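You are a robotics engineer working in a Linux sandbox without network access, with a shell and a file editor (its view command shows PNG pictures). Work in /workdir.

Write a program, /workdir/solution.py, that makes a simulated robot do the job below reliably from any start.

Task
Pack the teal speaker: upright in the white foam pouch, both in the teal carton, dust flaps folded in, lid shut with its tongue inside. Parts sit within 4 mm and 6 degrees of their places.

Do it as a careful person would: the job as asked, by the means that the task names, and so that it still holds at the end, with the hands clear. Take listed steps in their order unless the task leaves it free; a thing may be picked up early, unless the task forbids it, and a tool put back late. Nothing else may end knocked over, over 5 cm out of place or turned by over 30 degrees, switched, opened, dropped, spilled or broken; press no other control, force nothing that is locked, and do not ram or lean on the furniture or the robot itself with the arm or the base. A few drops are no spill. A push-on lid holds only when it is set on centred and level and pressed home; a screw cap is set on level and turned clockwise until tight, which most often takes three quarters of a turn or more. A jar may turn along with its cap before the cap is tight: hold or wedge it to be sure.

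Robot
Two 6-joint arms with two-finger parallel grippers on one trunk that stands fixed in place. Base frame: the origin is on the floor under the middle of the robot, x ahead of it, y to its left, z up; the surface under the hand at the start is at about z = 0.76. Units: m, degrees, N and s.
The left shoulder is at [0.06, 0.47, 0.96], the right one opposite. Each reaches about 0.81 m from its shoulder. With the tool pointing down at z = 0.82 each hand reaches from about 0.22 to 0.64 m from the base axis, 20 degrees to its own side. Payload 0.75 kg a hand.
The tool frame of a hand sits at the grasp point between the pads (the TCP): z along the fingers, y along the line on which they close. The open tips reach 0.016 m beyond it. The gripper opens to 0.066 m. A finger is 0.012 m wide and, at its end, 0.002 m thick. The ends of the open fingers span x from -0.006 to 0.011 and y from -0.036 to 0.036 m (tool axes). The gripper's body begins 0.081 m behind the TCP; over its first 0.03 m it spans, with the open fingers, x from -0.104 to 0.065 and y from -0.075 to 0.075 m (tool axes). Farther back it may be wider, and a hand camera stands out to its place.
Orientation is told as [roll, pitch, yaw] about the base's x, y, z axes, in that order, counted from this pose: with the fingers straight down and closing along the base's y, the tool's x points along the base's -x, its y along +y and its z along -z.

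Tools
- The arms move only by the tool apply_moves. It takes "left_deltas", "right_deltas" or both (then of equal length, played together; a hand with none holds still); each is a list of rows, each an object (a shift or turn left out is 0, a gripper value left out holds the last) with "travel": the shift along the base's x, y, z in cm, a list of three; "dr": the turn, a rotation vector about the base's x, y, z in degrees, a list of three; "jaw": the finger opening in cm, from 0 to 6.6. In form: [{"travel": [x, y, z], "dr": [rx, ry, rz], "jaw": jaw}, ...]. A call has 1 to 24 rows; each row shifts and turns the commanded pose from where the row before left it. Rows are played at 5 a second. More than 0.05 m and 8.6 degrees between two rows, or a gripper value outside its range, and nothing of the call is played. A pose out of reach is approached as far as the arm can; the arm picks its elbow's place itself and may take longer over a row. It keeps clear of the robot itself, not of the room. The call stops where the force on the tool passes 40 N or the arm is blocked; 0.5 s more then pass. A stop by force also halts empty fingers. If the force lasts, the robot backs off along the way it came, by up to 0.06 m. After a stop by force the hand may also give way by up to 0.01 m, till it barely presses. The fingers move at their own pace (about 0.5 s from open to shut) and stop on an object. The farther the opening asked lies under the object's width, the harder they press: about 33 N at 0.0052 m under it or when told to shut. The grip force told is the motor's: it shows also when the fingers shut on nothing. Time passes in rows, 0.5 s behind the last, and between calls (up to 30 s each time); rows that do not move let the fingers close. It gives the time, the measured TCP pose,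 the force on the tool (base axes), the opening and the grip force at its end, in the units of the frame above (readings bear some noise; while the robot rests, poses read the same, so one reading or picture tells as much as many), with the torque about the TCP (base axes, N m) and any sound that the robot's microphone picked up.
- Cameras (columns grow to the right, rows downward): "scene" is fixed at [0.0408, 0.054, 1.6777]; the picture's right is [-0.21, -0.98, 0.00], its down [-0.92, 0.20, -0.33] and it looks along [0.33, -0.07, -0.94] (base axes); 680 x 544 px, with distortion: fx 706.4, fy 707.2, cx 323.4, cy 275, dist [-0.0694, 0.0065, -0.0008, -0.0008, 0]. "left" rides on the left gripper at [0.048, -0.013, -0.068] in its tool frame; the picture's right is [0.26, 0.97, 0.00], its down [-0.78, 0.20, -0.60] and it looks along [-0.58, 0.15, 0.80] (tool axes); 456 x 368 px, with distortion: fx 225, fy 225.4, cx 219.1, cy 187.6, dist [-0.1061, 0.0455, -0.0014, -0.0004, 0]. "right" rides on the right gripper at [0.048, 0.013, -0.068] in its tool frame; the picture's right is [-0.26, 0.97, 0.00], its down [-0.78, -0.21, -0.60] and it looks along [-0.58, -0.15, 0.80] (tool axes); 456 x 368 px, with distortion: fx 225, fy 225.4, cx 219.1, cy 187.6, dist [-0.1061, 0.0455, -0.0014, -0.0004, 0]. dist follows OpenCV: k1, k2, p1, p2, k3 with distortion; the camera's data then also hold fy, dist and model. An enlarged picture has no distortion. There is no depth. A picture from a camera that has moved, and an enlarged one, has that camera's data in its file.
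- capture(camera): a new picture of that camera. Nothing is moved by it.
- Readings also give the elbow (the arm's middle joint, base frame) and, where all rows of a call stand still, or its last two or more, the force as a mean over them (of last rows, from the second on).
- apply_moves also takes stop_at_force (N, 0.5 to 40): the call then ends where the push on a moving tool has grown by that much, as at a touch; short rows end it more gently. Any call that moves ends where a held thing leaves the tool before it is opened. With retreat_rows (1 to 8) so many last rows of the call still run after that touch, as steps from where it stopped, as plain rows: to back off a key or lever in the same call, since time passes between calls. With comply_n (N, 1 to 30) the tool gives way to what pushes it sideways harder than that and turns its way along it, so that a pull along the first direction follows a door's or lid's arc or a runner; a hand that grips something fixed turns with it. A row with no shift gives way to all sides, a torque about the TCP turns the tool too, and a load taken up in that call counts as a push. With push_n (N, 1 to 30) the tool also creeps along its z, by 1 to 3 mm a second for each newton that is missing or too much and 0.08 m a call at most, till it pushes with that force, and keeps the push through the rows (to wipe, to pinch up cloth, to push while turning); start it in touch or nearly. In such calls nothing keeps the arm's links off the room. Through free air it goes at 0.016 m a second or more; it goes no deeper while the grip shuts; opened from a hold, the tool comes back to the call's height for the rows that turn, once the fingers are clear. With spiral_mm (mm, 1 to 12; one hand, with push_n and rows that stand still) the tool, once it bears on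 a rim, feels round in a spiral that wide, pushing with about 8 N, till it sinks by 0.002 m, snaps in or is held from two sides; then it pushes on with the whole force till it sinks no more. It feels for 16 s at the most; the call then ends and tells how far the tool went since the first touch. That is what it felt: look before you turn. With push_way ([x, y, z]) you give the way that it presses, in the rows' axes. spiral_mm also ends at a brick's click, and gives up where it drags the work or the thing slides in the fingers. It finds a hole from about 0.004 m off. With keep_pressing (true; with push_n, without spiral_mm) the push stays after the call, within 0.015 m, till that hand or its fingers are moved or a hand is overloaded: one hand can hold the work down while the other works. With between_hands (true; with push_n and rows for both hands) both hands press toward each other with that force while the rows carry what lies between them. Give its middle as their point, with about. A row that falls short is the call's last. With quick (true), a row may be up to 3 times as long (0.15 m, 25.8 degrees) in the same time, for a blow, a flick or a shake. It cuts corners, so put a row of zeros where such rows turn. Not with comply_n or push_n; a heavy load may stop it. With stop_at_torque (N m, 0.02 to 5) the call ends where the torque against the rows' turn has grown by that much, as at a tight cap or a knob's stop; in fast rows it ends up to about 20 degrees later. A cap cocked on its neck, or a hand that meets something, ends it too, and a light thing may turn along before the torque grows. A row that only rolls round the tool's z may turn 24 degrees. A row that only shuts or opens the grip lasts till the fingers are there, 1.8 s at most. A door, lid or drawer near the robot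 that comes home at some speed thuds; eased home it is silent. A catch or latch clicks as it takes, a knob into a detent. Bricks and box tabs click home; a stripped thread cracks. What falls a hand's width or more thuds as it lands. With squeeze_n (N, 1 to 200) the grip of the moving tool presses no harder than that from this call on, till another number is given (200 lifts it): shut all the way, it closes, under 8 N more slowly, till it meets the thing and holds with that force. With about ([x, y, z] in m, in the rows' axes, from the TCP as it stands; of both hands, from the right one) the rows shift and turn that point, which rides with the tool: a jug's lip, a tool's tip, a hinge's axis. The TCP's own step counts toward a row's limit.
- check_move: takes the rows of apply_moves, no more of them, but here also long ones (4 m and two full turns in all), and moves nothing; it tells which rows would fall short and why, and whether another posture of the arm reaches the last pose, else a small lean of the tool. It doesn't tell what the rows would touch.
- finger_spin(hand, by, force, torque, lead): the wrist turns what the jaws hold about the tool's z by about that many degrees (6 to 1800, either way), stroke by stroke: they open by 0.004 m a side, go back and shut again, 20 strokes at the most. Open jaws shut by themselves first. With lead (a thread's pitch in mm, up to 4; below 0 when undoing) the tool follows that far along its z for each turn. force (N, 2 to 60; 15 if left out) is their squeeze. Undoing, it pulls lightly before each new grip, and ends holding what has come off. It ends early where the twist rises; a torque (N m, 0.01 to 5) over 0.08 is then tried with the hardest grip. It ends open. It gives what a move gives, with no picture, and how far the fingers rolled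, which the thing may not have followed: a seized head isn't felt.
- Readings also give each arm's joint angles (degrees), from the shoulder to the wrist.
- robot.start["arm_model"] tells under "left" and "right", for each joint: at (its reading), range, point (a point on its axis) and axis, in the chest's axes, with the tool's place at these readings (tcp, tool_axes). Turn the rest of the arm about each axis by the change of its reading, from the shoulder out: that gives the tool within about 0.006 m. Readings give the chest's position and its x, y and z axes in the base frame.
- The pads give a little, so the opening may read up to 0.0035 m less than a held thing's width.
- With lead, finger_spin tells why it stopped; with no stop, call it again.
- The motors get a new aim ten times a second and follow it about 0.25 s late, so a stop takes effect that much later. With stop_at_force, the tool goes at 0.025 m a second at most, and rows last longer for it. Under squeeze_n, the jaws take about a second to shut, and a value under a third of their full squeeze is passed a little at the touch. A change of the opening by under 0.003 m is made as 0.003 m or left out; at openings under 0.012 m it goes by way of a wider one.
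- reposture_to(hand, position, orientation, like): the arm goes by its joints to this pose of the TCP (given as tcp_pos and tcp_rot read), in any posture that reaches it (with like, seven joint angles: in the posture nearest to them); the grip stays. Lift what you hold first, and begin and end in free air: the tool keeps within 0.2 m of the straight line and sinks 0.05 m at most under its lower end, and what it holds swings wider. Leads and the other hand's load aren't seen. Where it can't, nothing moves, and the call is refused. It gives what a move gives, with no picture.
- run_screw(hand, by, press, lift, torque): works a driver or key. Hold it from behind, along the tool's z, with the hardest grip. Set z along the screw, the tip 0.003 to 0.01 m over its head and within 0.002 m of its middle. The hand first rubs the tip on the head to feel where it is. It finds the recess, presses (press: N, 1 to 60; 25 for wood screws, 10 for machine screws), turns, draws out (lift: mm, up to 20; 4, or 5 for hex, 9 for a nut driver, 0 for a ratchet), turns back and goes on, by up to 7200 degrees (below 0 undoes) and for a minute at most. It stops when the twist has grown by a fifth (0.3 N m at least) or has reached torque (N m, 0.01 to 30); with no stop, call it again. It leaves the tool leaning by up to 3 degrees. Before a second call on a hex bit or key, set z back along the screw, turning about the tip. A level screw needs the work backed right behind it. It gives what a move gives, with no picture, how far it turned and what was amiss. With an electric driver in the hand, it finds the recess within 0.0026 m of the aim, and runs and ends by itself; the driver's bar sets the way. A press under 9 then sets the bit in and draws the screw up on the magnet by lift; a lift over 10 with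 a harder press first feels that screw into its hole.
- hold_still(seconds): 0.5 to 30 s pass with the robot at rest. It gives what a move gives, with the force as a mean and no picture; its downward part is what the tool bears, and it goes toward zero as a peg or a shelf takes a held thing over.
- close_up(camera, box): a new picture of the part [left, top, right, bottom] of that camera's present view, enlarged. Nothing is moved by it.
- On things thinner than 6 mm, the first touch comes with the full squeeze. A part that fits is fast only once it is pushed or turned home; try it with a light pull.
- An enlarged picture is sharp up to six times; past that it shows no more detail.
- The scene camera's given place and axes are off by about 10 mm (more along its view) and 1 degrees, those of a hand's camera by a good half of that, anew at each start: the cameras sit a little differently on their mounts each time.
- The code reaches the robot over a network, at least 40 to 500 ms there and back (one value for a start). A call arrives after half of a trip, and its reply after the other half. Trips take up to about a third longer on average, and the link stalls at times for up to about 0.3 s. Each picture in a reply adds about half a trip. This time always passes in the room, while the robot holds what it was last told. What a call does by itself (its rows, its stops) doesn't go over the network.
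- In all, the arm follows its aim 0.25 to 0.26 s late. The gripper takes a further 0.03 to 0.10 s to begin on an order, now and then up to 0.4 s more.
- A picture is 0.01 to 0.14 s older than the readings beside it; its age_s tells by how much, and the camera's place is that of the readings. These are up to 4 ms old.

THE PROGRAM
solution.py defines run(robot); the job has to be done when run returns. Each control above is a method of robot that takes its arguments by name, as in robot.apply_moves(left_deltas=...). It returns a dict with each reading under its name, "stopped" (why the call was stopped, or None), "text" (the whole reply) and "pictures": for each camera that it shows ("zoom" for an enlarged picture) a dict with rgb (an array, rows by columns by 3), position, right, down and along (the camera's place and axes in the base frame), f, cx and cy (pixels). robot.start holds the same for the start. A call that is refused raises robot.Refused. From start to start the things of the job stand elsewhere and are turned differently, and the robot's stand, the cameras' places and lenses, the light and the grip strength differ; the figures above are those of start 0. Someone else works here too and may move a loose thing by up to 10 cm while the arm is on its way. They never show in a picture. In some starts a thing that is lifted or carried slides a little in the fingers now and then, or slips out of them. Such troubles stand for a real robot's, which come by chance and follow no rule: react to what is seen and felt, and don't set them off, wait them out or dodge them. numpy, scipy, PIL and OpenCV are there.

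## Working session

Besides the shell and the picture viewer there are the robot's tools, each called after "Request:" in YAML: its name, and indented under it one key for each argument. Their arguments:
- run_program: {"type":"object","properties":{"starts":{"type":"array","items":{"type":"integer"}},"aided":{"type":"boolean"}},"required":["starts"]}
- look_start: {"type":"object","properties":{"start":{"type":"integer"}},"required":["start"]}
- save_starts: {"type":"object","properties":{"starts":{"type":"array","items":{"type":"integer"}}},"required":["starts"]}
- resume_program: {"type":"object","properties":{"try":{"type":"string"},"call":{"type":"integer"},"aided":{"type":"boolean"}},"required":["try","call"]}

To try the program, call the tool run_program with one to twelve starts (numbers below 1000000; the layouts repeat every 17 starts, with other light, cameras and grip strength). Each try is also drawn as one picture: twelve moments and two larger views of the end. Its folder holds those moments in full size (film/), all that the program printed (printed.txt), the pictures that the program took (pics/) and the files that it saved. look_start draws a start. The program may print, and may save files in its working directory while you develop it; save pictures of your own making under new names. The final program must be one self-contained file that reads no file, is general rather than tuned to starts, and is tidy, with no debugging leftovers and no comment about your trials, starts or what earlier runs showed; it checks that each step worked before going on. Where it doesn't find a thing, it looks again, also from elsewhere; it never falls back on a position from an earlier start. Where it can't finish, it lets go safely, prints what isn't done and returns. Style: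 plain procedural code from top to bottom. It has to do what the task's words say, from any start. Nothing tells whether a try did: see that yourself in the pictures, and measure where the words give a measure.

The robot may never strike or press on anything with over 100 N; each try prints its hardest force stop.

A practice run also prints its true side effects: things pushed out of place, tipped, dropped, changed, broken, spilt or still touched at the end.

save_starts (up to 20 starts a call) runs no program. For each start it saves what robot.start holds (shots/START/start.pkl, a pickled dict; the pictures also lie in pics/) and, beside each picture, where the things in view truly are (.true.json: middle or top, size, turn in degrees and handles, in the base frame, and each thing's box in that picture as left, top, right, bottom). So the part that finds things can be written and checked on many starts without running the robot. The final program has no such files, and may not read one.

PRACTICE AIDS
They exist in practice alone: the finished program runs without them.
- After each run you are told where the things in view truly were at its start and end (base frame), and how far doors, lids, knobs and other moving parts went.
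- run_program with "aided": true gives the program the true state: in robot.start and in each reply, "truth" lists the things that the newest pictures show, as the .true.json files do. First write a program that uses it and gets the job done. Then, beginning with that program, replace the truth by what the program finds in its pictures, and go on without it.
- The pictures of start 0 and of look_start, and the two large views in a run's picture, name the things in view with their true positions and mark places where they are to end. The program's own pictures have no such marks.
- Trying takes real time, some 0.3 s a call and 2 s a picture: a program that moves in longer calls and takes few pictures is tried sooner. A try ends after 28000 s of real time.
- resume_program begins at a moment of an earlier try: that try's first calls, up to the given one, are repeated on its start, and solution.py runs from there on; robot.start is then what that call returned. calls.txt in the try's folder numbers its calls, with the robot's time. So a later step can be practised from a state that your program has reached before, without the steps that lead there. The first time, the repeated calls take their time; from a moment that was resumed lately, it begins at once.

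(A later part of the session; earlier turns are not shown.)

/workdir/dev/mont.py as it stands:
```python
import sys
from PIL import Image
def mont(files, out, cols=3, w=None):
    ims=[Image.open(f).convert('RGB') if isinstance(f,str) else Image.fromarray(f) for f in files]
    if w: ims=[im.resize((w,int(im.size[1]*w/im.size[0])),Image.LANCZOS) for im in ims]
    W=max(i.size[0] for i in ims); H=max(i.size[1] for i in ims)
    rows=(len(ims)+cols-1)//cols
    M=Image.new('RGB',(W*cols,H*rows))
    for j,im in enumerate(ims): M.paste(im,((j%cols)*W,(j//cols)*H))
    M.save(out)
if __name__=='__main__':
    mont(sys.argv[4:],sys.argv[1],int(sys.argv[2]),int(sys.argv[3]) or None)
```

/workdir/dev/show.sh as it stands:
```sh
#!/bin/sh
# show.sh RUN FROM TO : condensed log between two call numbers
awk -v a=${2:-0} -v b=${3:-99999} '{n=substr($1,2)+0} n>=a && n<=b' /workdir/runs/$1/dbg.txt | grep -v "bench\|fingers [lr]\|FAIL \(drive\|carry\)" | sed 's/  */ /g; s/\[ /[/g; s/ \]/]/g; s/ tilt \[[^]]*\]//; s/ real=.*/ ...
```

```bash
cd /workdir; sh dev/show.sh 033_start15 146 330 | grep -v "follow miss\|settle\|look l" | cut -c1-140 | sed 's/car \[.*f+/f+/; s/pou .* tongue/tongue/; s/IN .*t=/t=/'
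```

```text
[149] look r carton fit 69 q0.74 change [-20.3 8.1 -0.4 1.1] vs truth [-14.2 9.1 -0.5] folds [47.4 144. 98.2 55.7] f+ 46.3 f- 40.0 lid 99.3 
[152] CK get_behind_lid f+ 46.3 f- 40.0 lid 99.3 tongue 
[155] ! apply_moves None heard: thud, thud
[156] push 46.0 tips [0.6 -4. 155.7] F [-5.0, -9.7, 1.1]
[157] CK lower_lid f+ 8.7 f- 8.7 lid 46.5 tongue 53.0 IN
[158] push 26.0 tips [-0.6 7.6 142.5] F [-6.5, -8.5, 2.7]
[160] watch lid 22.2 tips [-1.6 66.2 141.6]
[162] watch lid 22.3 tips [0.4 50.8 129.4]
[163] ! apply_moves None heard: thud
[164] watch lid 23.1 tips [0.2 32. 120.2]
[165] nudge [0.2 -1.5 1.4]
[166] watch lid 22.5 tips [0.8 30. 121.6]
[167] push 8.5 tips [1.7 13.7 134.7] F [-4.9, -8.3, 5.1]
[168] watch lid 9.4 tips [0.5 32.4 118.6]
[169] CK tuck_tongue f+ 1.5 f- 1.5 lid 6.2 tongue 92.7 I
[170] ! apply_moves None heard: thud, thud
[170] push -5.0 tips [0.1 16.6 126.7] F [-6.1, -7.8, 6.6]
[171] ! apply_moves None heard: thud
[171] push 32.0 tips [-2. 6.3 145.4] F [5.4, 8.3, -4.4]
[173] watch lid 23.3 tips [0. 63.2 151.9]
[174] push 29.7 tips [-0.9 5.9 147.2] F [3.9, 6.1, -1.8]
[175] watch lid 29.1 tips [0.2 63.1 151.9]
[176] push 21.6 tips [0.1 8.3 140.2] F [-5.2, -8.7, 2.0]
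[177] watch lid 19.3 tips [0.1 62.7 151.8]
[179] watch lid 19.3 tips [-0.5 51.4 128.1]
[180] ! apply_moves None heard: thud
[181] watch lid 19.7 tips [0.4 32.3 120.1]
[182] nudge [0.2 -1.8 1.5]
[183] watch lid 19.3 tips [0.8 30.3 121.4]
[184] push 7.3 tips [0.8 14.4 132.8] F [-5.3, -8.5, 3.7]
[185] watch lid 7.1 tips [0.6 32.9 118.6]
[186] CK tuck_tongue f+ 1.3 f- 1.3 lid 4.6 tongue 91.6 I
[187] ! apply_moves None heard: thud, thud
[187] push -3.8 tips [0.1 15.8 126.7] F [-2.1, -4.8, 5.4]
[188] ! apply_moves None heard: thud
[188] push 27.6 tips [-1.6 8.3 143.1] F [7.3, 10.9, -3.2]
[190] watch lid 23.7 tips [-0.2 63.2 152.]
[191] push 24.9 tips [-1.4 8. 141.] F [-5.6, -6.4, 1.6]
[192] watch lid 20.6 tips [-0.3 62.1 151.6]
[194] watch lid 20.6 tips [-0.6 51.3 128.7]
[195] ! apply_moves None heard: thud
[196] watch lid 20.7 tips [-0.1 31.8 120.2]
[197] push 9.2 tips [1.2 12.9 133.4] F [-5.1, -9.8, 2.5]
[198] watch lid 8.1 tips [0.2 32.9 118.8]
[199] CK tuck_tongue f+ 1.5 f- 1.5 lid 6.3 tongue 92.7 I
[200] ! apply_moves None heard: thud, thud
[200] push -2.9 tips [0.4 15.7 126.7] F [-3.9, -5.9, 5.3]
[201] ! apply_moves None heard: thud
[201] push 30.9 tips [-1.4 6.8 145.8] F [5.7, 9.8, -4.5]
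[203] watch lid 27.7 tips [-0.2 63.8 150.2]
[204] push 24.2 tips [-0.4 7.9 141.5] F [-6.1, -7.8, 2.1]
[205] watch lid 21.3 tips [-0.3 62.9 150.]
[207] watch lid 20.8 tips [0.2 51.6 129.8]
[208] ! apply_moves None heard: thud
[209] watch lid 21.0 tips [-0.2 32.7 119.]
[210] nudge [0.3 -2.1 2.5]
[211] watch lid 21.0 tips [0.4 29.9 121.3]
[212] push 8.2 tips [1.9 13. 135.6] F [-3.5, -7.8, 5.6]
[213] watch lid 10.7 tips [0.2 32. 118.5]
[214] push 3.2 tips [2.3 14.5 132.9] F [-4.3, -8.5, 5.7]
[215] watch lid 7.0 tips [0.3 32.8 118.2]
[216] ! apply_moves None heard: thud
[216] CK tuck_tongue f+ 0.9 f- 0.9 lid 2.0 tongue 89.7 I
[217] ! apply_moves None heard: thud
[217] push -7.8 tips [0.6 16.2 126.4] F [0.3, -0.3, 6.8]
[218] ! apply_moves None heard: thud
[218] push 30.2 tips [-1.6 7. 145.7] F [5.4, 9.5, -3.4]
[220] watch lid 26.7 tips [0.2 62.5 150.6]
[220] FAIL shut_lid the lid does not stay shut fit 94 0.78
[222] jaw 0.014 {} 0.0141 0.1
[224] jaw 0.066 {'squeeze_n': 200} 0.0655 0.1
[226] jaw 0.014 {} 0.0141 0.1
[228] jaw 0.066 {'squeeze_n': 200} 0.0655 0.1
[229] CK stock f+ 5.2 f- 5.2 lid 30.1 tongue 64.9 IN [-4
[234] look r carton fit 128 q0.84 change [-21.4 9.4 -0.2 1.1] vs truth [-14.2 8.8 -0.2] folds [10. 4.6 32.2 67.9] f+ 5.2 f- 5.2 lid 30.1 ton
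[237] CK get_behind_lid f+ 5.2 f- 5.2 lid 30.1 tongue 64
[238] push 26.0 tips [-0.4 5.9 142.9] F [-5.2, -8.8, 1.8]
[240] watch lid 23.7 tips [-0.3 67.4 142.]
[241] push 23.3 tips [-0.6 7. 141.4] F [-5.2, -8.7, 2.5]
[242] watch lid 21.7 tips [-0.5 66.6 141.]
[244] watch lid 21.5 tips [0.1 52.2 130.1]
[245] ! apply_moves None heard: thud
[246] watch lid 21.0 tips [0.5 32.6 119.6]
[247] nudge [0.3 -2. 2.]
[248] watch lid 21.7 tips [1. 30.5 121.4]
[249] push 6.6 tips [0.5 13.5 131.3] F [-3.9, -5.9, 4.1]
[250] watch lid 5.8 tips [1.1 32.9 119.7]
[251] CK tuck_tongue f+ 5.2 f- 1.3 lid 4.9 tongue 91.8 I
[252] ! apply_moves None heard: thud, thud
[252] push -3.3 tips [1.6 14.9 126.2] F [-1.5, -2.6, 5.5]
[253] ! apply_moves None heard: thud
[253] push 29.3 tips [-1.8 6.3 144.2] F [6.1, 10.7, -3.7]
[255] watch lid 26.1 tips [-0.7 63. 151.9]
[256] push 24.2 tips [0.6 7.2 141.1] F [-6.7, -9.0, 1.3]
[257] watch lid 21.6 tips [-0.9 62.1 151.7]
[259] watch lid 21.7 tips [-0.3 51.6 129.4]
[260] ! apply_moves None heard: thud
[261] watch lid 21.5 tips [0.2 32.7 119.7]
[262] nudge [0.3 -2.2 1.8]
[263] watch lid 22.0 tips [0.6 30.7 121.2]
[264] push 7.2 tips [0.7 12.5 131.8] F [-5.0, -8.1, 3.1]
[265] watch lid 6.3 tips [0.7 32.6 119.4]
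[266] CK tuck_tongue f+ 3.7 f- 1.4 lid 5.2 tongue 92.0 I
[267] ! apply_moves None heard: thud, thud
[267] push -3.1 tips [0.7 15.6 126.4] F [-3.6, -6.7, 4.3]
[268] ! apply_moves None heard: thud
[268] push 30.2 tips [-1.3 6. 144.1] F [6.3, 9.8, -3.2]
[270] watch lid 26.5 tips [-0.2 62.8 151.2]
[271] push 24.7 tips [0.5 6.9 142.4] F [-5.0, -7.1, 2.8]
[272] watch lid 22.6 tips [-0.3 63. 151.2]
[273] push 23.1 tips [-0.2 7.7 140.5] F [-4.5, -8.8, 1.7]
[274] watch lid 20.4 tips [-0.3 62.1 151.]
[276] watch lid 20.4 tips [-0.4 52. 128.5]
[277] ! apply_moves None heard: thud
[278] watch lid 19.9 tips [-0.1 32. 119.5]
[279] push 8.1 tips [0.2 12.3 131.6] F [-5.0, -8.9, 4.0]
[280] watch lid 6.6 tips [0. 32.6 118.5]
[281] CK tuck_tongue f+ 4.0 f- 1.4 lid 5.2 tongue 92.0 I
[282] ! apply_moves None heard: thud, thud
[282] push -2.4 tips [0.6 15.4 126.3] F [-4.4, -6.9, 5.6]
[283] ! apply_moves None heard: thud
[283] push 29.1 tips [-1.5 6.7 144.3] F [6.5, 10.5, -4.0]
[285] watch lid 25.8 tips [0.4 64. 149.6]
[286] push 24.3 tips [0.9 7.2 141.7] F [-5.2, -10.0, 1.8]
[287] watch lid 21.6 tips [0.4 64.1 149.6]
[289] watch lid 22.2 tips [-0.2 50.9 128.]
[290] ! apply_moves None heard: thud
[291] watch lid 22.1 tips [0. 32. 119.7]
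[292] push 7.2 tips [0.4 12.9 131.7] F [-5.3, -8.3, 3.8]
[293] watch lid 6.2 tips [0.2 32.6 118.6]
[294] CK tuck_tongue f+ 3.8 f- 1.3 lid 4.7 tongue 91.7 I
[295] ! apply_moves None heard: thud, thud
[295] push -3.1 tips [0.4 15.2 126.3] F [-4.2, -8.0, 4.5]
[296] ! apply_moves None heard: thud
[296] push 30.3 tips [-2. 6.2 145.1] F [6.2, 10.0, -3.9]
[298] watch lid 27.6 tips [-0.1 64.5 151.1]
[298] FAIL shut_lid the lid does not stay shut fit 152 0.83
[300] jaw 0.014 {} 0.0141 0.1
[302] jaw 0.066 {'squeeze_n': 200} 0.0659 0.1
[304] jaw 0.014 {} 0.0141 0.0
[306] jaw 0.066 {'squeeze_n': 200} 0.0659 0.1
[307] CK stock f+ 5.1 f- 5.1 lid 29.6 tongue 65.0 IN [-4
[312] look r carton fit 162 q0.84 change [-20.8 9.5 0. 1.1] vs truth [-13.8 8.5 -0.] folds [9. -0.2 30.9 66.3] f+ 5.1 f- 5.1 lid 29.6 tongue
[314] CK get_behind_lid f+ 5.1 f- 5.1 lid 29.6 tongue 65
[315] push 26.0 tips [0.9 6.4 142.2] F [-5.3, -9.3, 3.4]
[317] watch lid 22.9 tips [0.1 69.7 141.2]
[318] push 24.1 tips [1. 7.4 142.1] F [-2.5, -6.1, -0.7]
[319] watch lid 22.5 tips [0.2 70.1 140.5]
[321] watch lid 23.0 tips [-0.2 51. 129.8]
[322] ! apply_moves None heard: thud
[323] watch lid 24.2 tips [-0.4 32. 120.1]
[324] nudge [0.2 -1.5 1.5]
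[325] watch lid 24.4 tips [-0.1 29.8 121.3]
[326] push 4.7 tips [3.8 13.3 133.5] F [-4.6, -8.3, 5.9]
[327] watch lid 8.8 tips [-0.2 32.5 118.4]
[328] CK tuck_tongue f+ 4.0 f- 1.2 lid 4.2 tongue 91.4 I
[329] ! apply_moves None heard: thud, thud
[329] push -8.1 tips [2. 15.8 126.] F [1.6, 1.3, 6.1]
[330] ! apply_moves None heard: thud
[330] push 30.1 tips [-1. 6.2 145.4] F [7.0, 9.7, -3.1]
```

```bash
cd /workdir; sed -i 's/grep -v "bench\\|/grep -v "None stops so far\\|bench\\|/' dev/show.sh; sh dev/show.sh 033_start7 270 400 | grep -v "follow miss\|settle" | sed 's/car \[.*f+/f+/; s/pou .* tongue/tongue/; s/IN .*t=/t=/; s/change .* folds/folds/' | cut -c1-140; sh dev/show.sh 033_start15 330 400 | grep -v "follow miss\|settle" | sed 's/car \[.*f+/f+/; s/pou .* tongue/tongue/; s/IN .*t=/t=/; s/change .* folds/folds/' | cut -c1-140; sh dev/show.sh 033_start7 20 40
```

```text
[270] CK tuck_tongue f+ 1.0 f- 1.0 lid 2.6 tongue 45.4 t=491.4
[271] push 5.0 tips [0.9 13. 125.8] F [-6.9, -8.5, 2.6]
[272] push 24.3 tips [1.5 7.3 135.3] F [6.9, 10.8, -4.7]
[274] look l carton fit 113 q0.84 folds [9. 0.5 16.5 68.7] f+ 2.9 f- 2.9 lid 15.9 tongue 27.5
[274] watch lid 16.5 tips [0.4 62.7 150.9]
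[275] push 28.8 tips [0.9 5.4 138.7] F [7.4, 10.8, -3.3]
[276] look l carton fit 114 q0.72 folds [9. 0.5 21. 78.2] f+ 3.6 f- 3.6 lid 20.3 tongue 27.6
[276] watch lid 21.0 tips [2.2 62.9 151.1]
[280] look l carton fit 115 q0.73 folds [9. 0.5 21.1 78.9] f+ 3.7 f- 3.7 lid 21.3 tongue 27.9
[280] watch lid 21.1 tips [-0.1 53.5 129.9]
[281] ! apply_moves None heard: thud | stops so far: 1, the hardest at 44 N
[282] look l carton fit 116 q0.83 folds [13.5 0.5 23.9 100.] f+ 4.1 f- 4.1 lid 23.8 tongue 91.3
[282] watch lid 23.9 tips [-2.1 32.6 118.4]
[283] nudge [0.2 -2.1 3.]
[284] look l carton fit 117 q0.87 folds [13.5 0.6 24.9 104.6] f+ 4.2 f- 4.2 lid 24.2 tongue 104.0
[284] watch lid 24.9 tips [-1.3 29.4 121.1]
[285] ! apply_moves None heard: thud, thud | stops so far: 1, the hardest at 44 N
[285] push 8.9 tips [0.1 10.6 124.9] F [-6.1, -8.4, 2.4]
[286] look l carton fit 118 q0.85 folds [9. 0.6 1. 100.] f+ 0.6 f- 0.6 lid -0.0 tongue 87.8
[286] watch lid 1.0 tips [-1.7 29.9 120.5]
[287] CK tuck_tongue f+ 0.6 f- 0.6 lid 0.1 tongue 87.9 t=515.8
[288] push 3.9 tips [0.1 13.4 124.9] F [-5.4, -8.4, 4.0]
[289] push 34.8 tips [0.2 2.1 141.3] F [7.9, 9.8, -4.4]
[291] look l carton fit 119 q0.81 folds [0. 0.6 1.5 88.2] f+ 0.6 f- 0.6 lid 0.0 tongue 87.8
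[291] watch lid 1.5 tips [1.6 64.4 150.2]
[291] CK shut_lid f+ 0.6 f- 0.6 lid 0.0 tongue 87.8 t=523.0
[293] jaw 0.014 {} 0.014 0.0
[295] jaw 0.066 {'squeeze_n': 200} 0.0659 0.0
[297] jaw 0.014 {} 0.014 0.1
[299] jaw 0.066 {'squeeze_n': 200} 0.0658 0.0
[301] END f+ 0.6 f- 0.6 lid 0.0 tongue 87.8 t=541.8
[330] ! apply_moves None heard: thud
[330] push 30.1 tips [-1. 6.2 145.4] F [7.0, 9.7, -3.1]
[332] look l carton fit 169 q0.69 folds [9. -0.3 23. 99.7] f+ 4.8 f- 4.8 lid 27.8 tongue 65.5
[332] watch lid 23.0 tips [0.4 63. 151.2]
[333] push 28.1 tips [-1. 6.3 144.3] F [-6.9, -8.8, 1.6]
[334] look l carton fit 170 q0.87 folds [9. -0.3 25.1 73.7] f+ 4.3 f- 4.3 lid 25.1 tongue 65.5
[334] watch lid 25.1 tips [0.2 63.1 151.3]
[335] push 24.0 tips [1.7 7.5 140.6] F [-6.4, -8.0, 2.1]
[336] look l carton fit 171 q0.80 folds [9. -0.3 20.7 72.4] f+ 3.6 f- 3.6 lid 20.5 tongue 65.4
[336] watch lid 20.7 tips [0.2 62.8 151.2]
[339] look l carton fit 172 q0.83 folds [9. -0.3 20.7 70.9] f+ 3.6 f- 3.6 lid 20.6 tongue 65.2
[339] watch lid 20.7 tips [-0.3 50.8 129.3]
[340] ! apply_moves None heard: thud
[341] look l carton fit 173 q0.79 folds [13.3 -0.3 21.2 102.4] f+ 3.6 f- 3.6 lid 20.5 tongue 101.7
[341] watch lid 21.2 tips [0.7 32.1 119.7]
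[342] nudge [0.2 -1.5 1.9]
[343] look l carton fit 174 q0.78 folds [13.1 -0.3 20.8 100.4] f+ 3.6 f- 3.6 lid 20.6 tongue 110.0
[343] watch lid 20.8 tips [1.2 29.9 121.3]
[344] push 8.2 tips [2.7 12.7 133.5] F [-4.9, -8.2, 5.0]
[345] look l carton fit 175 q0.82 folds [13.1 -0.3 8.8 99.9] f+ 3.6 f- 1.8 lid 8.1 tongue 108.2
[345] watch lid 8.8 tips [1. 32.5 118.6]
[346] CK tuck_tongue f+ 3.6 f- 1.5 lid 6.0 tongue 92.5 t=618.9
[347] ! apply_moves None heard: thud, thud
[347] END f+ 3.6 f- 0.6 lid -0.0 tongue 87.8 t=620.5
[22] look r pouch fit 29 q1.00 change [0.1 -0.2 0.3 -0.] vs truth [4. -4.3 -0.1]
[24] look r speaker fit 30 q0.96 change [0.9 -0.7 -0.4 -0.5] vs truth [3.5 -4.2 -0.4]
[27] look r speaker fit 32 q0.94 change [40. -59.2 -0.3 0.6] vs truth [2.6 -3.4 -0.8]
[34] settle [2.1 1.4 4.7] [2. 1.4 4.6] [1.9 1.5 4.6] [2.3 1.9 4.5] [2. 1.6 4.5] [2.1 1.7 4.5] [2. 1.6 4.6] elbow 82
[36] ! apply_moves stopped in row 5 (right hand): the force on the tool passed its limit at 44 N (the readings are from after the stop)
[36] FAIL lower the right arm was stopped: stopped in row 5 (right hand): the force on the tool passed its limit at 44 N (the readings are from after the stop)
[36] FAIL pick the right arm was stopped: stopped in row 5 (right hand): the force on the tool passed its limit at 44 N (the readings are from after the stop)
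[40] CK stock car [349, 117, 819] -13.0 t0 f+ 132.0 f- 132.0 lid 145.9 pou [450, -15, 805] 85.0 t0 spe [315, 23, 808] 134.0 t0 tongue 100.0 t=81.3
[40] == move carton left pitch 0 [430. 135. 180.] t=81.3
```

```bash
cd /workdir; for s in 0 1 2 4 5 6 7 15; do grep -h "EASE\|SEAT" runs/033_start$s/dbg.txt | sed 's/  */ /g; s/\[ /[/g; s/ \]/]/g' | cut -c1-120 | tr '\n' '|'; echo; done; cat src/f_plan.py
```

```text
[0] EASE 8|[46] SEAT speaker True q [0.9 0.71] seen [3.2 1.5 -0.5] true [-2. -0.1 4. 1.] |[130] SEAT pouch True q [0.57 0.74] seen [3.5 5.1 1.6] true [-0.9 1.1 4. 0.] [0. 0. 4. 0.]|
[0] EASE 8|[51] SEAT speaker True q [0.99 0.54] seen [3.1 -1.2 -0.] true [4. -1.5 4. 0.] |[128] SEAT pouch True q [0.6 0.74] seen [0.4 4.9 0.4] true [4. -0.3 4. 0.] [-0.9 1.1 4. -1.]|
[0] EASE 8|[82] SEAT speaker True q [0.54 0.94] seen [2.4 7.5 -0.2] true [-1.2 1.9 4. 0.] |[151] SEAT pouch True q [0.61 0.73] seen [3.7 1.8 0.2] true [-1.1 -0.9 4. 0.] [-0.2 -2. 4. 1.]|
[0] EASE 8|[45] SEAT speaker True q [0.78 0.61] seen [-3.6 0.7 -0.4] true [-2.2 0.1 4. 0.] |[127] SEAT pouch True q [0.9 0.56] seen [-0.5 1. 1.9] true [-3. 0.3 4. 1.] [1. -0.1 4. 0.]|
[0] EASE 0|[50] SEAT speaker True q [0.67 0.73] seen [2.4 3.8 -2.6] true [1.9 2.1 4. 0.] |[132] SEAT pouch True q [0.55 0.77] seen [2. 6.3 2.4] true [3. -0.3 4. 0.] [0.1 1. 4. 0.]|
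[0] EASE 0|[43] SEAT speaker True q [0.73 0.69] seen [1.8 2.3 -2.1] true [-0.1 1.4 4. 0.] |[123] SEAT pouch True q [0.68 0.92] seen [7.4 4.1 1.] true [-0.9 1.1 4. 0.] [1. -0.1 4. -1.]|
[0] EASE 0|[117] SEAT speaker True q [0.83 0.55] seen [3.1 0.1 0.7] true [1. 0.1 4. 0.] |[201] SEAT pouch True q [0.6 0.76] seen [5.1 1.3 2.5] true [0.1 1. 4. 0.] [0.7 -3.1 4. 0.]|
[0] EASE 8|[65] SEAT speaker True q [0.63 0.81] seen [-2.1 5.5 0.3] true [-3. 0.9 4. 0.] |[124] SEAT pouch True q [0.6 0.75] seen [1.1 2. 1.1] true [-4.1 -0.5 4. 0.] [-0.2 -2. 4. 1.]|
# ---------------------------------------------------------------- planning

GRIP_DEPTH = {'speaker': 0.017, 'pouch': 0.020, 'carton': 0.017}
GRIP_LINE = {'speaker': -0.0008, 'pouch': 0, 'carton': 0.0343}     # the carton is held by its front wall
HAND_BOXES = np.array([[(-0.006, -0.041, 0.004), (0.011, 0.041, 0.016)],        # fingers
                       [(-0.013, -0.050, -0.014), (0.014, 0.050, 0.004)],
                       [(-0.023, -0.062, -0.039), (0.019, 0.062, -0.014)],
                       [(-0.030, -0.075, -0.081), (0.026, 0.075, -0.039)],
                       [(0.020, -0.035, -0.100), (0.085, 0.035, -0.052)],       # camera
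                       [(-0.104, -0.075, -0.200), (0.085, 0.075, -0.081)]])     # body


def obstacles(things, but=()):
    points = [apply(thing['pose'], thing['points']) for thing in things.values()
              if thing['pose'] is not None and thing['name'] not in but]
    return np.concatenate(points + [[(0, 0, 0)]])


def room(points, T, boxes):
    """The least distance from some points to boxes that stand at the pose T."""
    P = apply(inv(T), points)[:, None]
    return norm(np.maximum(np.maximum(boxes[:, 0] - P, P - boxes[:, 1]), 0), axis=2).min()


def boxes_of(thing):
    """One box round a thing's body and one round what stands out from its top."""
    V, top = thing['mesh']['V'], HEIGHT[thing['name']]
    body = np.array([*HALF_SIZE[thing['name']], top])
    upper = V[V[:, 2] > top - 0.002]
    return np.array([[body * [-1, -1, 0], body], [upper.min(0), upper.max(0)]])


def room_for(arm, points, H):
    """The room round a hand at the pose H and round what it holds."""
    load = room(points, H @ arm['hold'], boxes_of(arm['held'])) if arm['held'] else np.inf
    return min(load, room(points, H, HAND_BOXES))


def pose_cost(arm, points, H, point, most):
    """How awkward a working pose is; infinite where it is out of reach or too tight."""
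    near = norm(H[:2, 3] - arm['shoulder'][:2]) < 0.7
    pose = leaned(arm, H, point, most, LOWEST[2] + 3 * DEG) if near else None
    gap = -1 if pose is None else room(points, pose, HAND_BOXES)
    if gap < 0.004 or not reaches(arm, pose, 3 * DEG):
        return np.inf
    q = joints_for(arm, pose)
    return (tilt_of(pose @ inv(H)) / DEG + max(0, 0.02 - gap) / 0.004
            + (max(0, EASY_ELBOW - q[2]) / (7 * DEG)) ** 2 + (q[5] / (120 * DEG)) ** 2)


def grips(arms, things, name):
    """The ways to hold a thing across its width, as (cost, arm, the thing's pose in the hand)."""
    thing = things[name]
    if thing['pose'] is None:
        return [(0, arm, arm['hold']) for arm in arms if arm['held'] is thing]
    points, found = obstacles(things, but=[name]), []
    middle = [0, GRIP_LINE[name], HEIGHT[name] - GRIP_DEPTH[name]]
    pitches = np.array([0, -10, 10] if name == 'carton' else [0, -10, 10, -20, 20]) * DEG
    for arm, flip, pitch in itertools.product(arms, FLIPS, pitches):
        grip = frame(flip[:3, :3] @ ry(pitch) @ DOWN, middle) @ frame(p=-TIP)
        cost = pose_cost(arm, points, thing['pose'] @ grip, TIP, 5 * DEG) + abs(pitch) / (9 * DEG)
        found += [(cost, arm, inv(grip))] if cost < np.inf else []
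    return found


def best_way(options, points, places, heights):
    """The cheapest of some grips to bring a thing down at one of some places, as (cost, arm, hold, place)."""
    best = (np.inf, None, None, None)
    for (cost, arm, hold), place in itertools.product(options, places):
        for height, most, weight in zip(heights, (6 * DEG, 1.5 * DEG), (0.4, 1)):
            if cost < best[0]:
                cost += weight * pose_cost(arm, points, place @ shift(z=height) @ inv(hold), hold[:3, 3], most)
        if cost < best[0]:
            best = (cost, arm, hold, place)
    return best


def way_into(arms, things, name, container):
    rim, places = HEIGHT[container], [things[container]['pose'] @ flip for flip in FLIPS]
    return best_way(grips(arms, things, name), obstacles(things, but=[name, container]), places,
                    (rim + 0.006, rim + GRIP_DEPTH[name] - HEIGHT[name]))


def transfers(things):
    return [pair for pair in (('speaker', 'pouch'), ('pouch', 'carton')) if pair[0] in things]


def with_pose(things, name, pose):
    return {**things, name: dict(things[name], pose=pose)}


def at_berth(carton):
    """Whether the carton stands where both arms can work on its lid."""
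    off = to_six(inv(carton['berth']) @ carton['pose'])
    return norm(off[:2]) < 0.03 and abs(off[5]) < 9 * DEG


def way_to_berth(arms, things):
    carton, points = things['carton'], obstacles(things, but=['carton'])
    free = room(points, carton['berth'], boxes_of(carton)) > 0.015
    return best_way(grips(arms, things, 'carton'), points, [carton['berth']] * int(free), (0.005, 0))


def hitch(arms, things):
    """How awkward the steps that remain are; a next step that no arm can make counts heavily."""
    cost, most = (min(way_into(arms, things, 'speaker', 'pouch')[0], 60), 8) if 'speaker' in things else (0, 20)
    if not at_berth(things['carton']):
        cost += min(way_to_berth(arms, things)[0] / 4, most)
        things = with_pose(things, 'carton', things['carton']['berth'])
    return cost + (min(way_into(arms, things, 'pouch', 'carton')[0], most) if 'pouch' in things else 0)


def free_places(arms, things, area, name):
    """Free places for a thing on the bench, those that both arms reach well first."""
    points, found = obstacles(things, but=[name]), []
    if name == 'pouch':
        points = np.r_[points, apply(things['carton']['berth'], things['carton']['points'])]
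    points[:, 2] = TABLE
    boxes = boxes_of(things[name]) * [1, 1, 0]
    for yaw in np.arange(0, 360 if name == 'carton' else 180, 30) * DEG:
        half = np.abs(rz(yaw)[:2, :2]) @ HALF_SIZE[name]
        for x, y in itertools.product(*map(np.arange, area[0] + half, area[1] - half, (0.02, 0.02))):
            place = frame(rz(yaw), [x, y, TABLE])
            gap = room(points, place, boxes)
            far = max(norm((place[:3, 3] - arm['shoulder'])[:2]) for arm in arms)
            if gap > 0.02:
                found.append((max(far, 0.52) + max(0, 0.055 - gap), place))
    return [place for _, place in sorted(found, key=lambda entry: entry[0])]


def way_aside(arms, things, area, name):
    """The best place to set a thing down for what follows, as (cost, arm, hold, place)."""
    options, points = grips(arms, things, name), obstacles(things, but=[name])
    places = free_places(arms, things, area, name) if options else []
    if name == 'carton' and way_to_berth(arms, things)[1]:
        places.insert(0, things[name]['berth'])
    best, tried = (np.inf, None, None, None), 0
    for place in places:
        cost, arm, hold, place = best_way(options, points, [place @ flip for flip in FLIPS[:1 + (name != 'carton')]],
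                                          (0.02, 0))
        if cost < np.inf:
            cost = cost / 2 + hitch(arms, with_pose(things, name, place))
            best, tried = min(best, (cost, arm, hold, place), key=lambda entry: entry[0]), tried + 1
        if tried > (20 if best[0] < 8 else 100):
            break
    return best


def next_move(arms, things, area):
    """What to carry next, as (name, arm, hold, goal); the goal is a container's name or a place.

    The carton goes to its berth while it is still empty, so that nothing shifts in it afterwards.
    """
    name, goal = transfers(things)[0] if transfers(things) else (None, 'carton')
    if goal == 'carton' and not at_berth(things['carton']):
        name, cost, (arm, hold, goal) = 'carton', hitch(arms, things), way_to_berth(arms, things)[1:]
    else:
        cost, arm, hold, _ = way_into(arms, things, name, goal)
    if arm and cost < 7:
        return name, arm, hold, goal
    moves = [(hitch(arms, things), name, arm, hold, goal)] if arm else []
    for other in ('pouch', 'speaker', 'carton'):
        if other in things and all(move[0] > (7 if other == 'pouch' else 12) for move in moves):
            cost, arm, hold, place = way_aside(arms, things, area, other)
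            moves += [(cost + 3 + 3 * things[other]['carried'], other, arm, hold, place)] if arm else []
    if not moves:
        raise Trouble('no arm can move the %s on' % name)
    return min(moves, key=lambda entry: entry[0])[1:]
```

```bash
cd /workdir; cat shots/0/pics/*scene*.true.json | head -c 2500; echo; sh dev/show.sh 033_start4 24 46
```

```text
{"time_s": 0.0, "things": [{"name": "teal carton", "centre": [0.386, 0.155, 0.819], "size": [0.113, 0.07, 0.118], "yaw": -56.0, "tilt": 0, "foot_top_z": [0.76, 0.877], "box": [110, 199, 228, 325]}, {"name": "white foam pouch", "centre": [0.435, -0.034, 0.805], "size": [0.101, 0.062, 0.09], "yaw": 177.0, "tilt": 0, "foot_top_z": [0.76, 0.85], "box": [279, 156, 337, 256]}, {"name": "teal speaker", "centre": [0.297, -0.122, 0.808], "size": [0.087, 0.052, 0.096], "yaw": 43.0, "tilt": 0, "foot_top_z": [0.76, 0.856], "box": [357, 249, 436, 329]}, {"name": "right teal dust flap", "centre": [0.347, 0.21, 0.889], "handles": [[0.343, 0.219, 0.899]], "moves": "turns", "axis": [-0.83, -0.56, 0.0], "pivot": [0.355, 0.202, 0.876], "now": 132.0, "shut_open": [0.0, 90.0], "box": [96, 262, 148, 304]}, {"name": "teal carton lid", "centre": [0.337, 0.122, 0.899], "handles": [[0.321, 0.111, 0.916]], "moves": "turns", "axis": [0.56, -0.83, 0.0], "pivot": [0.358, 0.136, 0.878], "now": 140.1, "shut_open": [0.0, 90.0], "box": [147, 235, 243, 318]}, {"name": "tongue of the teal carton", "centre": [0.32, 0.111, 0.926], "moves": "turns", "axis": [-0.56, 0.83, 0.0], "pivot": [0.315, 0.108, 0.921], "now": 100.0, "shut_open": [90.0, 0.0], "box": [166, 245, 241, 317]}, {"name": "left teal dust flap", "centre": [0.422, 0.098, 0.889], "handles": [[0.429, 0.092, 0.899]], "moves": "turns", "axis": [0.83, 0.56, 0.0], "pivot": [0.417, 0.109, 0.876], "now":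 132.0, "shut_open": [0.0, 90.0], "box": [179, 185, 225, 235]}, {"name": "right dust flap", "centre": [0.621, 0.268, 0.894], "handles": [[0.62, 0.268, 0.907]], "moves": "turns", "axis": [-1.0, -0.02, 0.0], "pivot": [0.62, 0.268, 0.876], "now": 90.0, "shut_open": [0.0, 90.0], "box": [44, 76, 58, 124]}, {"name": "tuck flap", "centre": [0.653, 0.213, 0.952], "moves": "turns", "axis": [0.02, -1.0, 0.0], "pivot": [0.655, 0.213, 0.945], "now": 12.0, "shut_open": [90.0, 0.0], "box": [37, 28, 121, 50]}, {"name": "left dust flap", "centre": [0.623, 0.156, 0.894], "handles": [[0.621, 0.156, 0.907]], "moves": "turns", "axis": [1.0, 0.02, 0.0], "pivot": [0.621, 0.156, 0.876], "now": 90.0, "shut_open": [0.0, 90.0], "box": [128, 52, 143, 107]}, {"name": "volume knob", "centre": [0.554, 0.083, 0.85], "handles": [[0.554, 0.083, 0.851]], "moves": "turns", "axis": [0.0, 0.0, -1.0], "pivot": [0.554, 0.083, 0.845], "now": 60.0, "shut_open": [0.0, 120.0], "box": [194, 122, 212, 139]}, {"name": "carton lid", "centre": [0.655, 0.213, 0.911], "handles": [[0.655, 0.
[24] look r speaker fit 32 q0.98 change [-1.8 0. -0.2 0.3] vs truth [7.5 7.9 -0.2]
[26] look r speaker fit 33 q0.93 change [-0.8 0.5 -0.1 -0.1] vs truth [8.2 7.3 -0.3]
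[27] settle [0.3 -0.3 -0.5] elbow 76
[28] lower True [0. -1.2 -0.2]
[28] settle [0. -1.2 -0.2] elbow 78
[29] jaw 0 {'squeeze_n': 25} 0.0515 23.2
[30] CK pick car [448, 146, 819] 41.0 t0 f+ 132.0 f- 132.0 lid 140.1 pou [443, -40, 805] 119.0 t0 spe [396, -179, 826] 163.0 t0 tongue 100.0 t=64.0
[30] side view firmness 5.4
[32] hold True fit 34 q0.92 gap 0.0515 change [-0.4 1.1 -0.1 0.1 -0.6 -0.] tips [0. -0.9 66.4]
[32] look r pouch fit 35 q1.00 change [1.3 -0.1 0.2 -0.1] vs truth [5.6 9.5 0.3]
[34] hold True fit 36 q0.96 gap 0.0515 change [0. 0. 0. 0.2 0.1 0.1] tips [0. -0.9 66.4]
[36] settle [1.1 2.6 -2.6] [-1. 0.5 -3.4] elbow 46
[37] lower True [-0.5 0.2 -2.6]
[38] lower True [0.2 -0.3 -0.3]
[39] hold True fit 37 q0.96 gap 0.0515 change [0. 0.1 -0.2 0.1 0.1 -0.] tips [0.1 -1.1 66.6]
[39] look r pouch fit 38 q0.63 change [-1.7 -1.1 0. -0.1] vs truth [7.3 8.6 0.3]
[40] settle [-1.4 0.3 3.6] [-0.5 -0.2 -3.1] elbow 49
[41] jaw 0 {'squeeze_n': 8} 0.052 7.2
[42] jaw 0.057 {} 0.057 0.1
[45] look r pouch fit 39 q1.00 change [0.5 0.1 -0.3 0.2] vs truth [6. 9. 0.1]
[45] SEAT speaker True q [0.78 0.61] seen [-3.6 0.7 -0.4] true [-2.2 0.1 4. 0.] 
[45] CK carry car [448, 146, 819] 41.0 t0 f+ 132.0 f- 132.0 lid 140.1 pou [444, -40, 805] 119.0 t0 spe [445, -42, 812] 119.0 t0 tongue 100.0 t=87.3
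[45] == move pouch right pitch 10 [384. -56. 180.] t=87.3
```

```bash
cd /workdir; sed -n 20,42p runs/033_start7/calls.txt | cut -c1-150; grep -n "^\[\(19\|2[0-9]\|3[0-9]\)\]" runs/033_start7/dbg.txt | cut -c1-260; ls runs/033_start7/film runs/033_start7/pics | head -60 | tr '\n' ' '
```

```text
20 53.3 s apply_moves
21 56.0 s apply_moves
22 56.2 s close_up
23 58.6 s apply_moves
24 58.9 s close_up
25 61.0 s apply_moves
26 61.3 s close_up
27 61.6 s close_up
28 64.3 s apply_moves
29 65.4 s apply_moves
30 66.5 s apply_moves
31 67.6 s apply_moves
32 68.7 s apply_moves
33 69.9 s apply_moves
34 71.0 s apply_moves
35 72.7 s apply_moves
36 74.3 s apply_moves
37 75.2 s apply_moves
38 76.2 s apply_moves
39 81.3 s apply_moves
40 81.5 s capture
41 97.4 s close_up
42 100.7 s apply_moves
13:[19] look r pouch fit 28 q1.00 change [-0.1 -0.2 -0.3 -0. ] tilt [-0.  -0.1] vs truth [ 3.8 -4.4 -0.4]
14:[19] area [ 233. -160.  489.  171.] error [-14.79  11.25]
15:[19] CK stock car [346, 106, 819] -17.0 t0 f+ 132.0 f- 132.0 lid 140.1 pou [450, -15, 805] 85.0 t0 spe [278, -84, 808] 126.0 t0 tongue 100.0 t=47.3 real=128
16:[19] == move speaker right pitch 20 pouch t=47.3 real=128
17:[22] look r pouch fit 29 q1.00 change [ 0.1 -0.2  0.3 -0. ] tilt [ 0.2 -0. ] vs truth [ 4.  -4.3 -0.1]
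18:[24] look r speaker fit 30 q0.96 change [ 0.9 -0.7 -0.4 -0.5] tilt [-0.  0.] vs truth [ 3.5 -4.2 -0.4]
19:[27] look r speaker fit 32 q0.94 change [ 40.  -59.2  -0.3   0.6] tilt [ 0. -0.] vs truth [ 2.6 -3.4 -0.8]
20:[34]   settle [2.1 1.4 4.7] [2.  1.4 4.6] [1.9 1.5 4.6] [2.3 1.9 4.5] [2.  1.6 4.5] [2.1 1.7 4.5] [2.  1.6 4.6] turn [-0.7  0.2 -0.1] elbow 82
21:[36]   ! apply_moves stopped in row 5 (right hand): the force on the tool passed its limit at 44 N (the readings are from after the stop); the commanded pose is now the measured one stops so far: 1, the hardest at 44 N | stopped in row 5 (right hand): the f
22:[36] FAIL drive the right arm was stopped: stopped in row 5 (right hand): the force on the tool passed its limit at 44 N (the readings are from after the stop); the commanded pose is now the measured one fit 32 0.94
23:[36] FAIL lower the right arm was stopped: stopped in row 5 (right hand): the force on the tool passed its limit at 44 N (the readings are from after the stop); the commanded pose is now the measured one fit 32 0.94
24:[36] FAIL pick the right arm was stopped: stopped in row 5 (right hand): the force on the tool passed its limit at 44 N (the readings are from after the stop); the commanded pose is now the measured one fit 32 0.94
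25:[36] FAIL carry the right arm was stopped: stopped in row 5 (right hand): the force on the tool passed its limit at 44 N (the readings are from after the stop); the commanded pose is now the measured one fit 32 0.94
26:[37]   ! apply_moves None stops so far: 1, the hardest at 44 N
27:[38]   ! apply_moves None stops so far: 1, the hardest at 44 N
28:[39]   ! apply_moves None stops so far: 1, the hardest at 44 N
runs/033_start7/film: 00_0s.png 01_33s.png 02_59s.png 03_81s.png 04_117s.png 05_156s.png 06_187s.png 07_235s.png 08_292s.png 09_361s.png 10_451s.png 11_542s.png  runs/033_start7/pics: 000_left.json 000_left.png 000_right.json 000_right.png 000_scene.json 000_scene.png 006_scene.json 006_scene.png 007_zoom.json 007_zoom.png 010_zoom.json 010_zoom.png 011_zoom.json 011_zoom.png 014_zoom.json 014_zoom.png 015_zoom.json 015_zoom.png 017_zoom.json 017_zoom.png 018_zoom.json 018_zoom.png 022_zoom.json 022_zoom.png 024_zoom.json 024_zoom.png 028_zoom.json 028_zoom.png 031_zoom.json 031_zoom.png 033_zoom.json 033_zoom.png 034_zoom.json 034_zoom.png 051_scene.json 051_scene.png 052_zoom.json 052_zoom.png 055_zoom.json 055_zoom.png 056_zoom.json 056_zoom.png 059_zoom.json 059_zoom.png 060_zoom.json 
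```

```bash
cd /workdir; sh dev/show.sh 033_start6 56 84 | cut -c1-170; cat src/c_vision.py
```

```text
[58] look r pouch fit 45 q0.98 change [-0.5 0.2 0.1 0.2] vs truth [0.4 -1.6 0.1]
[58] CK carry car [413, 133, 819] 36.0 t0 f+ 132.0 f- 132.0 lid 140.1 pou [303, -44, 805] 90.0 t0 spe [303, -44, 812] 90.0 t0 tongue 100.0 t=105.8
[58] == move carton left pitch 0 [350. 135. 5.] t=105.8
[63] look l pouch fit 48 q1.00 change [8.4 10.9 -0.8 1.2] vs truth [-10.6 6.8 -0.8]
[67] FAIL look the pouch is not where it was seen before fit 51 0.42
[71] CK stock car [413, 133, 819] 36.0 t0 f+ 132.0 f- 132.0 lid 140.1 pou [303, -44, 805] 90.0 t0 spe [303, -44, 812] 90.0 t0 tongue 100.0 t=129.2
[71] == move carton left pitch 0 [350. 135. 5.] t=129.2
[75] look l pouch fit 70 q1.00 change [9. 9.3 -0.3 0.7] vs truth [-9.6 3.1 -0.3]
[78] look l pouch fit 72 q1.00 change [0. -2.1 0.1 0.] vs truth [-7.5 3.1 -0.2]
[80] look l pouch fit 73 q1.00 change [-0.9 0.6 -0.1 -1.2] vs truth [-8. 2.2 -0.3]
[82] look l pouch fit 74 q1.00 change [-0.6 0. 0.2 -0.1] vs truth [-8.1 1.7 -0.1]
[84] look l pouch fit 75 q1.00 change [-0. 0.1 -0.2 -0.] vs truth [-8.2 1.6 -0.2]
# ---------------------------------------------------------------- vision
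# Poses and meshes in this part are in the camera's frame.

def camera_of(pic):
    x = unit(np.asarray(pic['right']))
    z = unit(pic['along'] - x * (x @ pic['along']))
    return frame(np.stack([x, np.cross(z, x), z], 1), pic['position'])


def pixels(pic, P):
    z = np.maximum(P[..., 2], 1e-3)
    x, y = P[..., 0] / z, P[..., 1] / z
    if 'dist' in pic:
        k1, k2, p1, p2, k3 = pic['dist']
        r2 = np.minimum(x * x + y * y, 3)
        g = 1 + r2 * (k1 + r2 * (k2 + r2 * k3))
        x, y = (x * g + 2 * p1 * x * y + p2 * (r2 + 2 * x * x),
                y * g + p1 * (r2 + 2 * y * y) + 2 * p2 * x * y)
    return np.stack([pic['f'] * x + pic['cx'], pic.get('fy', pic['f']) * y + pic['cy']], -1)


def in_view(pic, uv, margin=4):
    return ((uv > margin) & (uv < np.array(pic['rgb'].shape[1::-1]) - 1 - margin)).all(-1)


def channels(pic):
    """Whiteness, tealness and log brightness of a picture."""
    if 'channels' not in pic:
        rgb = cv2.GaussianBlur(pic['rgb'].astype(np.float32), (0, 0), 0.8) / 255
        teal = np.clip(rgb[..., 1:].min(2) - rgb[..., 0], 0, 1) * 1.6
        pic['channels'] = np.stack([rgb.min(2), teal, np.log(rgb.mean(2) + 0.1)], -1)
    return pic['channels']


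def sample(image, uv):
    rows = np.float32(uv).reshape(-1, uv.shape[-2], 2)
    values = [cv2.remap(image, part, None, cv2.INTER_LINEAR, borderMode=cv2.BORDER_REPLICATE)
              for part in np.array_split(rows, 1 + len(rows) // 30000)]
    return np.concatenate(values).reshape(uv.shape[:-1] + image.shape[2:])


def first_hit(mesh, rays):
    """How far along each ray the mesh is met (in ray lengths), its colour there and the triangle."""
    corners = mesh['V'][mesh['F']]
    volume = np.linalg.det(corners)
    front = volume < 0
    corners = corners[front]
    a, b, c = (np.float32(rays) @ np.float32(np.cross(corners[:, i], corners[:, i - 1]).T) for i in range(3))
    nearness = np.where((a >= 0) & (b >= 0) & (c >= 0), (a + b + c) / -volume[front], 0)
    best, face = nearness.max(1), np.flatnonzero(front)[nearness.argmax(1)]
    return 1 / np.maximum(best, 1e-6), np.where(best > 0, mesh['C'][face], NOTHING), face


def pick_rows(table, keep):
    return {key: column[keep] for key, column in table.items()}


def outline(mesh, T, others=(), step=0.003):
    """The visible edge points P of a mesh at pose T, in the mesh's own frame.

    Each lies at the share u between two vertices. The normal N points from the colour 'low' to
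    the colour 'high'.
    """
    mesh = moved(mesh, T)
    V, E, C = mesh['V'], mesh['E'], mesh['C']
    front = np.linalg.det(V[mesh['F']]) < 0
    one, two = front[E[:, 2]], front[E[:, 3]]
    E = E[(one != two) | (one & two & (C[E[:, 2]] != C[E[:, 3]]))]
    start, span = V[E[:, 0]], V[E[:, 1]] - V[E[:, 0]]
    count = np.round(norm(np.cross(unit(start), span), axis=1) / step + 0.15).astype(int)
    k = np.repeat(np.arange(len(E)), count)
    u = (np.concatenate([np.arange(n) for n in count]) + 0.5) / count[k]
    P = start[k] + u[:, None] * span[k]
    N = unit(np.cross(P, span[k]))
    rays = np.concatenate([P + 0.0006 * N, P - 0.0006 * N, P])
    depth, (a, b, _), face = (column.reshape(3, -1) for column in first_hit(join([mesh, *others]), rays))
    hidden = (1 - depth) * norm(P, axis=1)
    keep = (a != b) & (hidden[2] < 0.003) & ((hidden < 0.008) | (face < len(C))).all(0) & (P[:, 2] > 0.02)
    N = np.where((a > b)[:, None], N, -N)
    return pick_rows(dict(P=apply(inv(T), P), N=N @ T[:3, :3], high=np.maximum(a, b), low=np.minimum(a, b),
                          ends=E[k, :2], u=u[:, None]), keep)


def is_strong(edges):
    """Which edge points have a bright colour against a dark one, or teal against any."""
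    high, low = edges['high'], edges['low']
    return (high == TEAL) | (low == TEAL) | ((high > DARK) & (low <= DARK))


def contrast(edges, rise):
    """The rise across each edge point in the channels that tell its two colours apart."""
    high, low = edges['high'][:, None], edges['low'][:, None]
    return np.select([high == TEAL, low == TEAL, high == DARK],
                     [rise[..., 1], rise[..., 0] - rise[..., 1], np.abs(rise[..., 2])], rise[..., 0])


def on_screen(pic, T, edges):
    P = apply(T, edges['P'])
    uv = pixels(pic, P)
    along = unit(pixels(pic, P + 1e-4 * np.cross(unit(P), edges['N'] @ T[:3, :3].T)) - uv)
    return uv, np.stack([along[:, 1], -along[:, 0]], 1)


def match_edges(pic, T, edges, reach):
    """For each edge point, the picture's edge within reach pixels: its place, normal and weight."""
    uv, n = on_screen(pic, T, edges)
    each = np.arange(len(uv))
    s = np.arange(-int(reach) - 3.0, int(reach) + 4)
    line = uv[:, None] + s[None, :, None] * n[:, None]
    profile = sum(sample(channels(pic), line + k * (n[:, None, ::-1] * [1, -1])) for k in (-1.5, 0, 1.5)) / 3
    rise = contrast(edges, profile[:, 2:] - profile[:, :-2])
    peak = (rise[:, 1:-1] >= rise[:, 2:]) & (rise[:, 1:-1] >= rise[:, :-2])
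    j = (peak * np.minimum(rise[:, 1:-1], 0.25 + 0.1 * rise[:, 1:-1]) * np.exp(-0.7 * (s[2:-2] / reach) ** 2)).argmax(1)
    a, b, c = (rise[each, j + k] for k in range(3))
    offset = s[j + 2] + np.clip(0.5 * (a - c) / np.minimum(a - 2 * b + c, -1e-6), -0.5, 0.5)
    weight = np.clip((b - 0.015) / 0.08, 0, 1) * peak[each, j] * in_view(pic, uv)
    weight *= np.where((edges['high'] == WHITE) & (edges['low'] == SHADE), 0.5, 1)
    return uv + offset[:, None] * n, n, weight


def fit(pic, build, T, form, others, spread, reach=0.008, use=None):
    """Refine a pose and a form by the picture's edges; spread tells how far each may change.

    Returns both, and the share of the visible outline that the picture bears out.
    """
    middle = frame(p=build(form)['V'].mean(0))
    before, after, x = T @ middle, inv(middle), np.r_[np.zeros(6), form]
    start, prior = x, np.diag(np.asarray(spread) ** -2.0)
    scale = pic['f'] / norm(before[:3, 3])
    for width in np.geomspace(reach, 0.0008, 7):
        width = max(width * scale, 2.5)
        mesh = build(form)
        edges = outline(mesh, T, others)
        edges = pick_rows(edges, use(edges) if use else edges['high'] > DARK)
        if len(edges['P']) < 10:
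            return T, form, 0
        goal, n, weight = match_edges(pic, T, edges, width)
        bends = np.zeros((*edges['P'].shape, len(form)))
        for k, change in enumerate(np.eye(len(form))):
            slope = ((build(form + 1e-4 * change)['V'] - mesh['V']) / 1e-4)[edges['ends']]
            bends[..., k] = slope[:, 0] + edges['u'] * (slope[:, 1] - slope[:, 0])

        def miss(x):
            P = apply(before @ from_six(x[:6]) @ after, edges['P'] + bends @ (x[6:] - form))
            return ((pixels(pic, P) - goal) * n).sum(1)

        for part in (0.6, 0.4, 0.3, 0.25):
            r = miss(x)
            J = np.stack([miss(x + 1e-5 * v) - r for v in np.eye(len(x))], 1) / 1e-5
            w = weight / (1 + (r / (part * width)) ** 2) ** 2 / (0.6 * width) ** 2
            x = x - np.linalg.solve(J.T @ (J * w[:, None]) + prior, J.T @ (w * r) + prior @ (x - start))
        good = (np.abs(miss(x)) < max(1.5, 0.0008 * scale)) & (weight > 0.2)
        T, form = before @ from_six(x[:6]) @ after, x[6:]
    counted = in_view(pic, goal) & (True if use else is_strong(edges))
    return T, form, (good & counted).sum() / max(counted.sum(), 30)


def support(pic, mesh, T, others, shifts):
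    """How well the picture shows each strong edge point in view, from -1 to 1, for each shift."""
    edges = outline(mesh, T, others, step=0.006)
    edges = pick_rows(edges, is_strong(edges))
    if len(edges['P']) < 4:
        return np.zeros((1, len(shifts)))
    across = on_screen(pic, T, edges)[1][:, None] * max(1.5, 0.0025 * pic['f'] / norm(T[:3, 3]))
    uv = pixels(pic, apply(T, edges['P'])[:, None] + shifts)
    rise = sample(channels(pic), uv + across) - sample(channels(pic), uv - across)
    return np.clip(contrast(edges, rise) / 0.25, -1, 1) * in_view(pic, uv)


def search(pic, mesh, T, shifts, yaws, others=()):
    """The best of some shifts and turns about the pose T, as (score, pose)."""
    found = []
    for yaw in yaws:
        score = support(pic, mesh, T @ frame(rz(yaw)), others, shifts @ T[:3, :3].T).mean(0)
        found.append((score.max(), T @ frame(rz(yaw), shifts[score.argmax()])))
    return max(found, key=lambda entry: entry[0])


def search_folds(pic, T, folds, others):
    """Try all angles of each of the carton's folds in turn for the best match of teal and white."""
    rays = apply(T, [0, -0.02, HEIGHT['carton']]) + grid(0.12, 0.003) @ rz(0.3)
    rays = rays[in_view(pic, pixels(pic, rays))]
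    white, teal, _ = sample(channels(pic), pixels(pic, rays)[None])[0].T
    gain = {TEAL: np.clip((teal - 0.6 * white - 0.1) / 0.1, -1, 1), WHITE: np.clip((white - 0.35) / 0.1, -1, 1)}
    behind, colour_behind, _ = first_hit(join(others), rays)

    def score(trial):
        depth, colour, _ = first_hit(moved(carton_mesh(trial), T), rays)
        colour = np.where(depth < behind, colour, colour_behind)
        return sum(gain[c][colour == c].sum() for c in gain) - 20 * min(norm(trial - folds), 0.5)

    for part in (LID, *FLAPS, TONGUE, LID):
        trials = np.tile(folds, (33, 1))
        trials[:, part] = np.linspace(0, OPEN_FOLDS[part] + 12 * DEG, len(trials))
        folds = max([folds, *trials], key=score)
    return folds


def grid(span, step, axes=2):
    line = np.arange(-span, span + step / 2, step)
    return np.stack(np.meshgrid(line, line, line if axes == 3 else 0), -1).reshape(-1, 3)


def enlarge(robot, name, lens, points, margin=6):
    """An enlarged picture round some points, or None if they are out of the camera's view."""
    size = np.array(lens['rgb'].shape[1::-1])
    uv = pixels(lens, points)
    low, high = np.maximum(uv.min(0) - margin, 0), np.minimum(uv.max(0) + margin, size)
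    if (high - low).min() < 20:
        return None
    return robot.close_up(camera=name, box=[int(v) for v in (*low, *high)])['pictures']['zoom']


def padded(mesh, pad):
    """The corners of a box round the mesh."""
    return np.array(list(itertools.product(*zip(mesh['V'].min(0) - pad, mesh['V'].max(0) + pad))))
```

```bash
cd /workdir; grep "^\[\(5[89]\|6[0-9]\|7[0-9]\)\]" runs/033_start6/dbg.txt | grep "fingers\|FAIL"; cd runs/033_start6; python3 ../../dev/mont.py /tmp/m.png 3 400 fit_048.jpg fit_049.jpg fit_050.jpg fit_051.jpg fit_070.jpg fit_072.jpg
```

```text
[60] fingers l q0.61 [-0.45 -4.65 13.27]
[62] fingers l q0.63 [-0.35 -5.48 14.14]
[65] fingers l q0.87 [-1.05  1.18  7.78]
[67] FAIL look the pouch is not where it was seen before fit 51 0.42
[67] FAIL carry the pouch is not where it was seen before fit 51 0.42
[72] fingers l q0.91 [-1.04  1.18  7.8 ]
[74] fingers l q0.91 [-1.03  1.22  7.74]
[77] fingers l q0.91 [-1.02  1.19  7.74]
```

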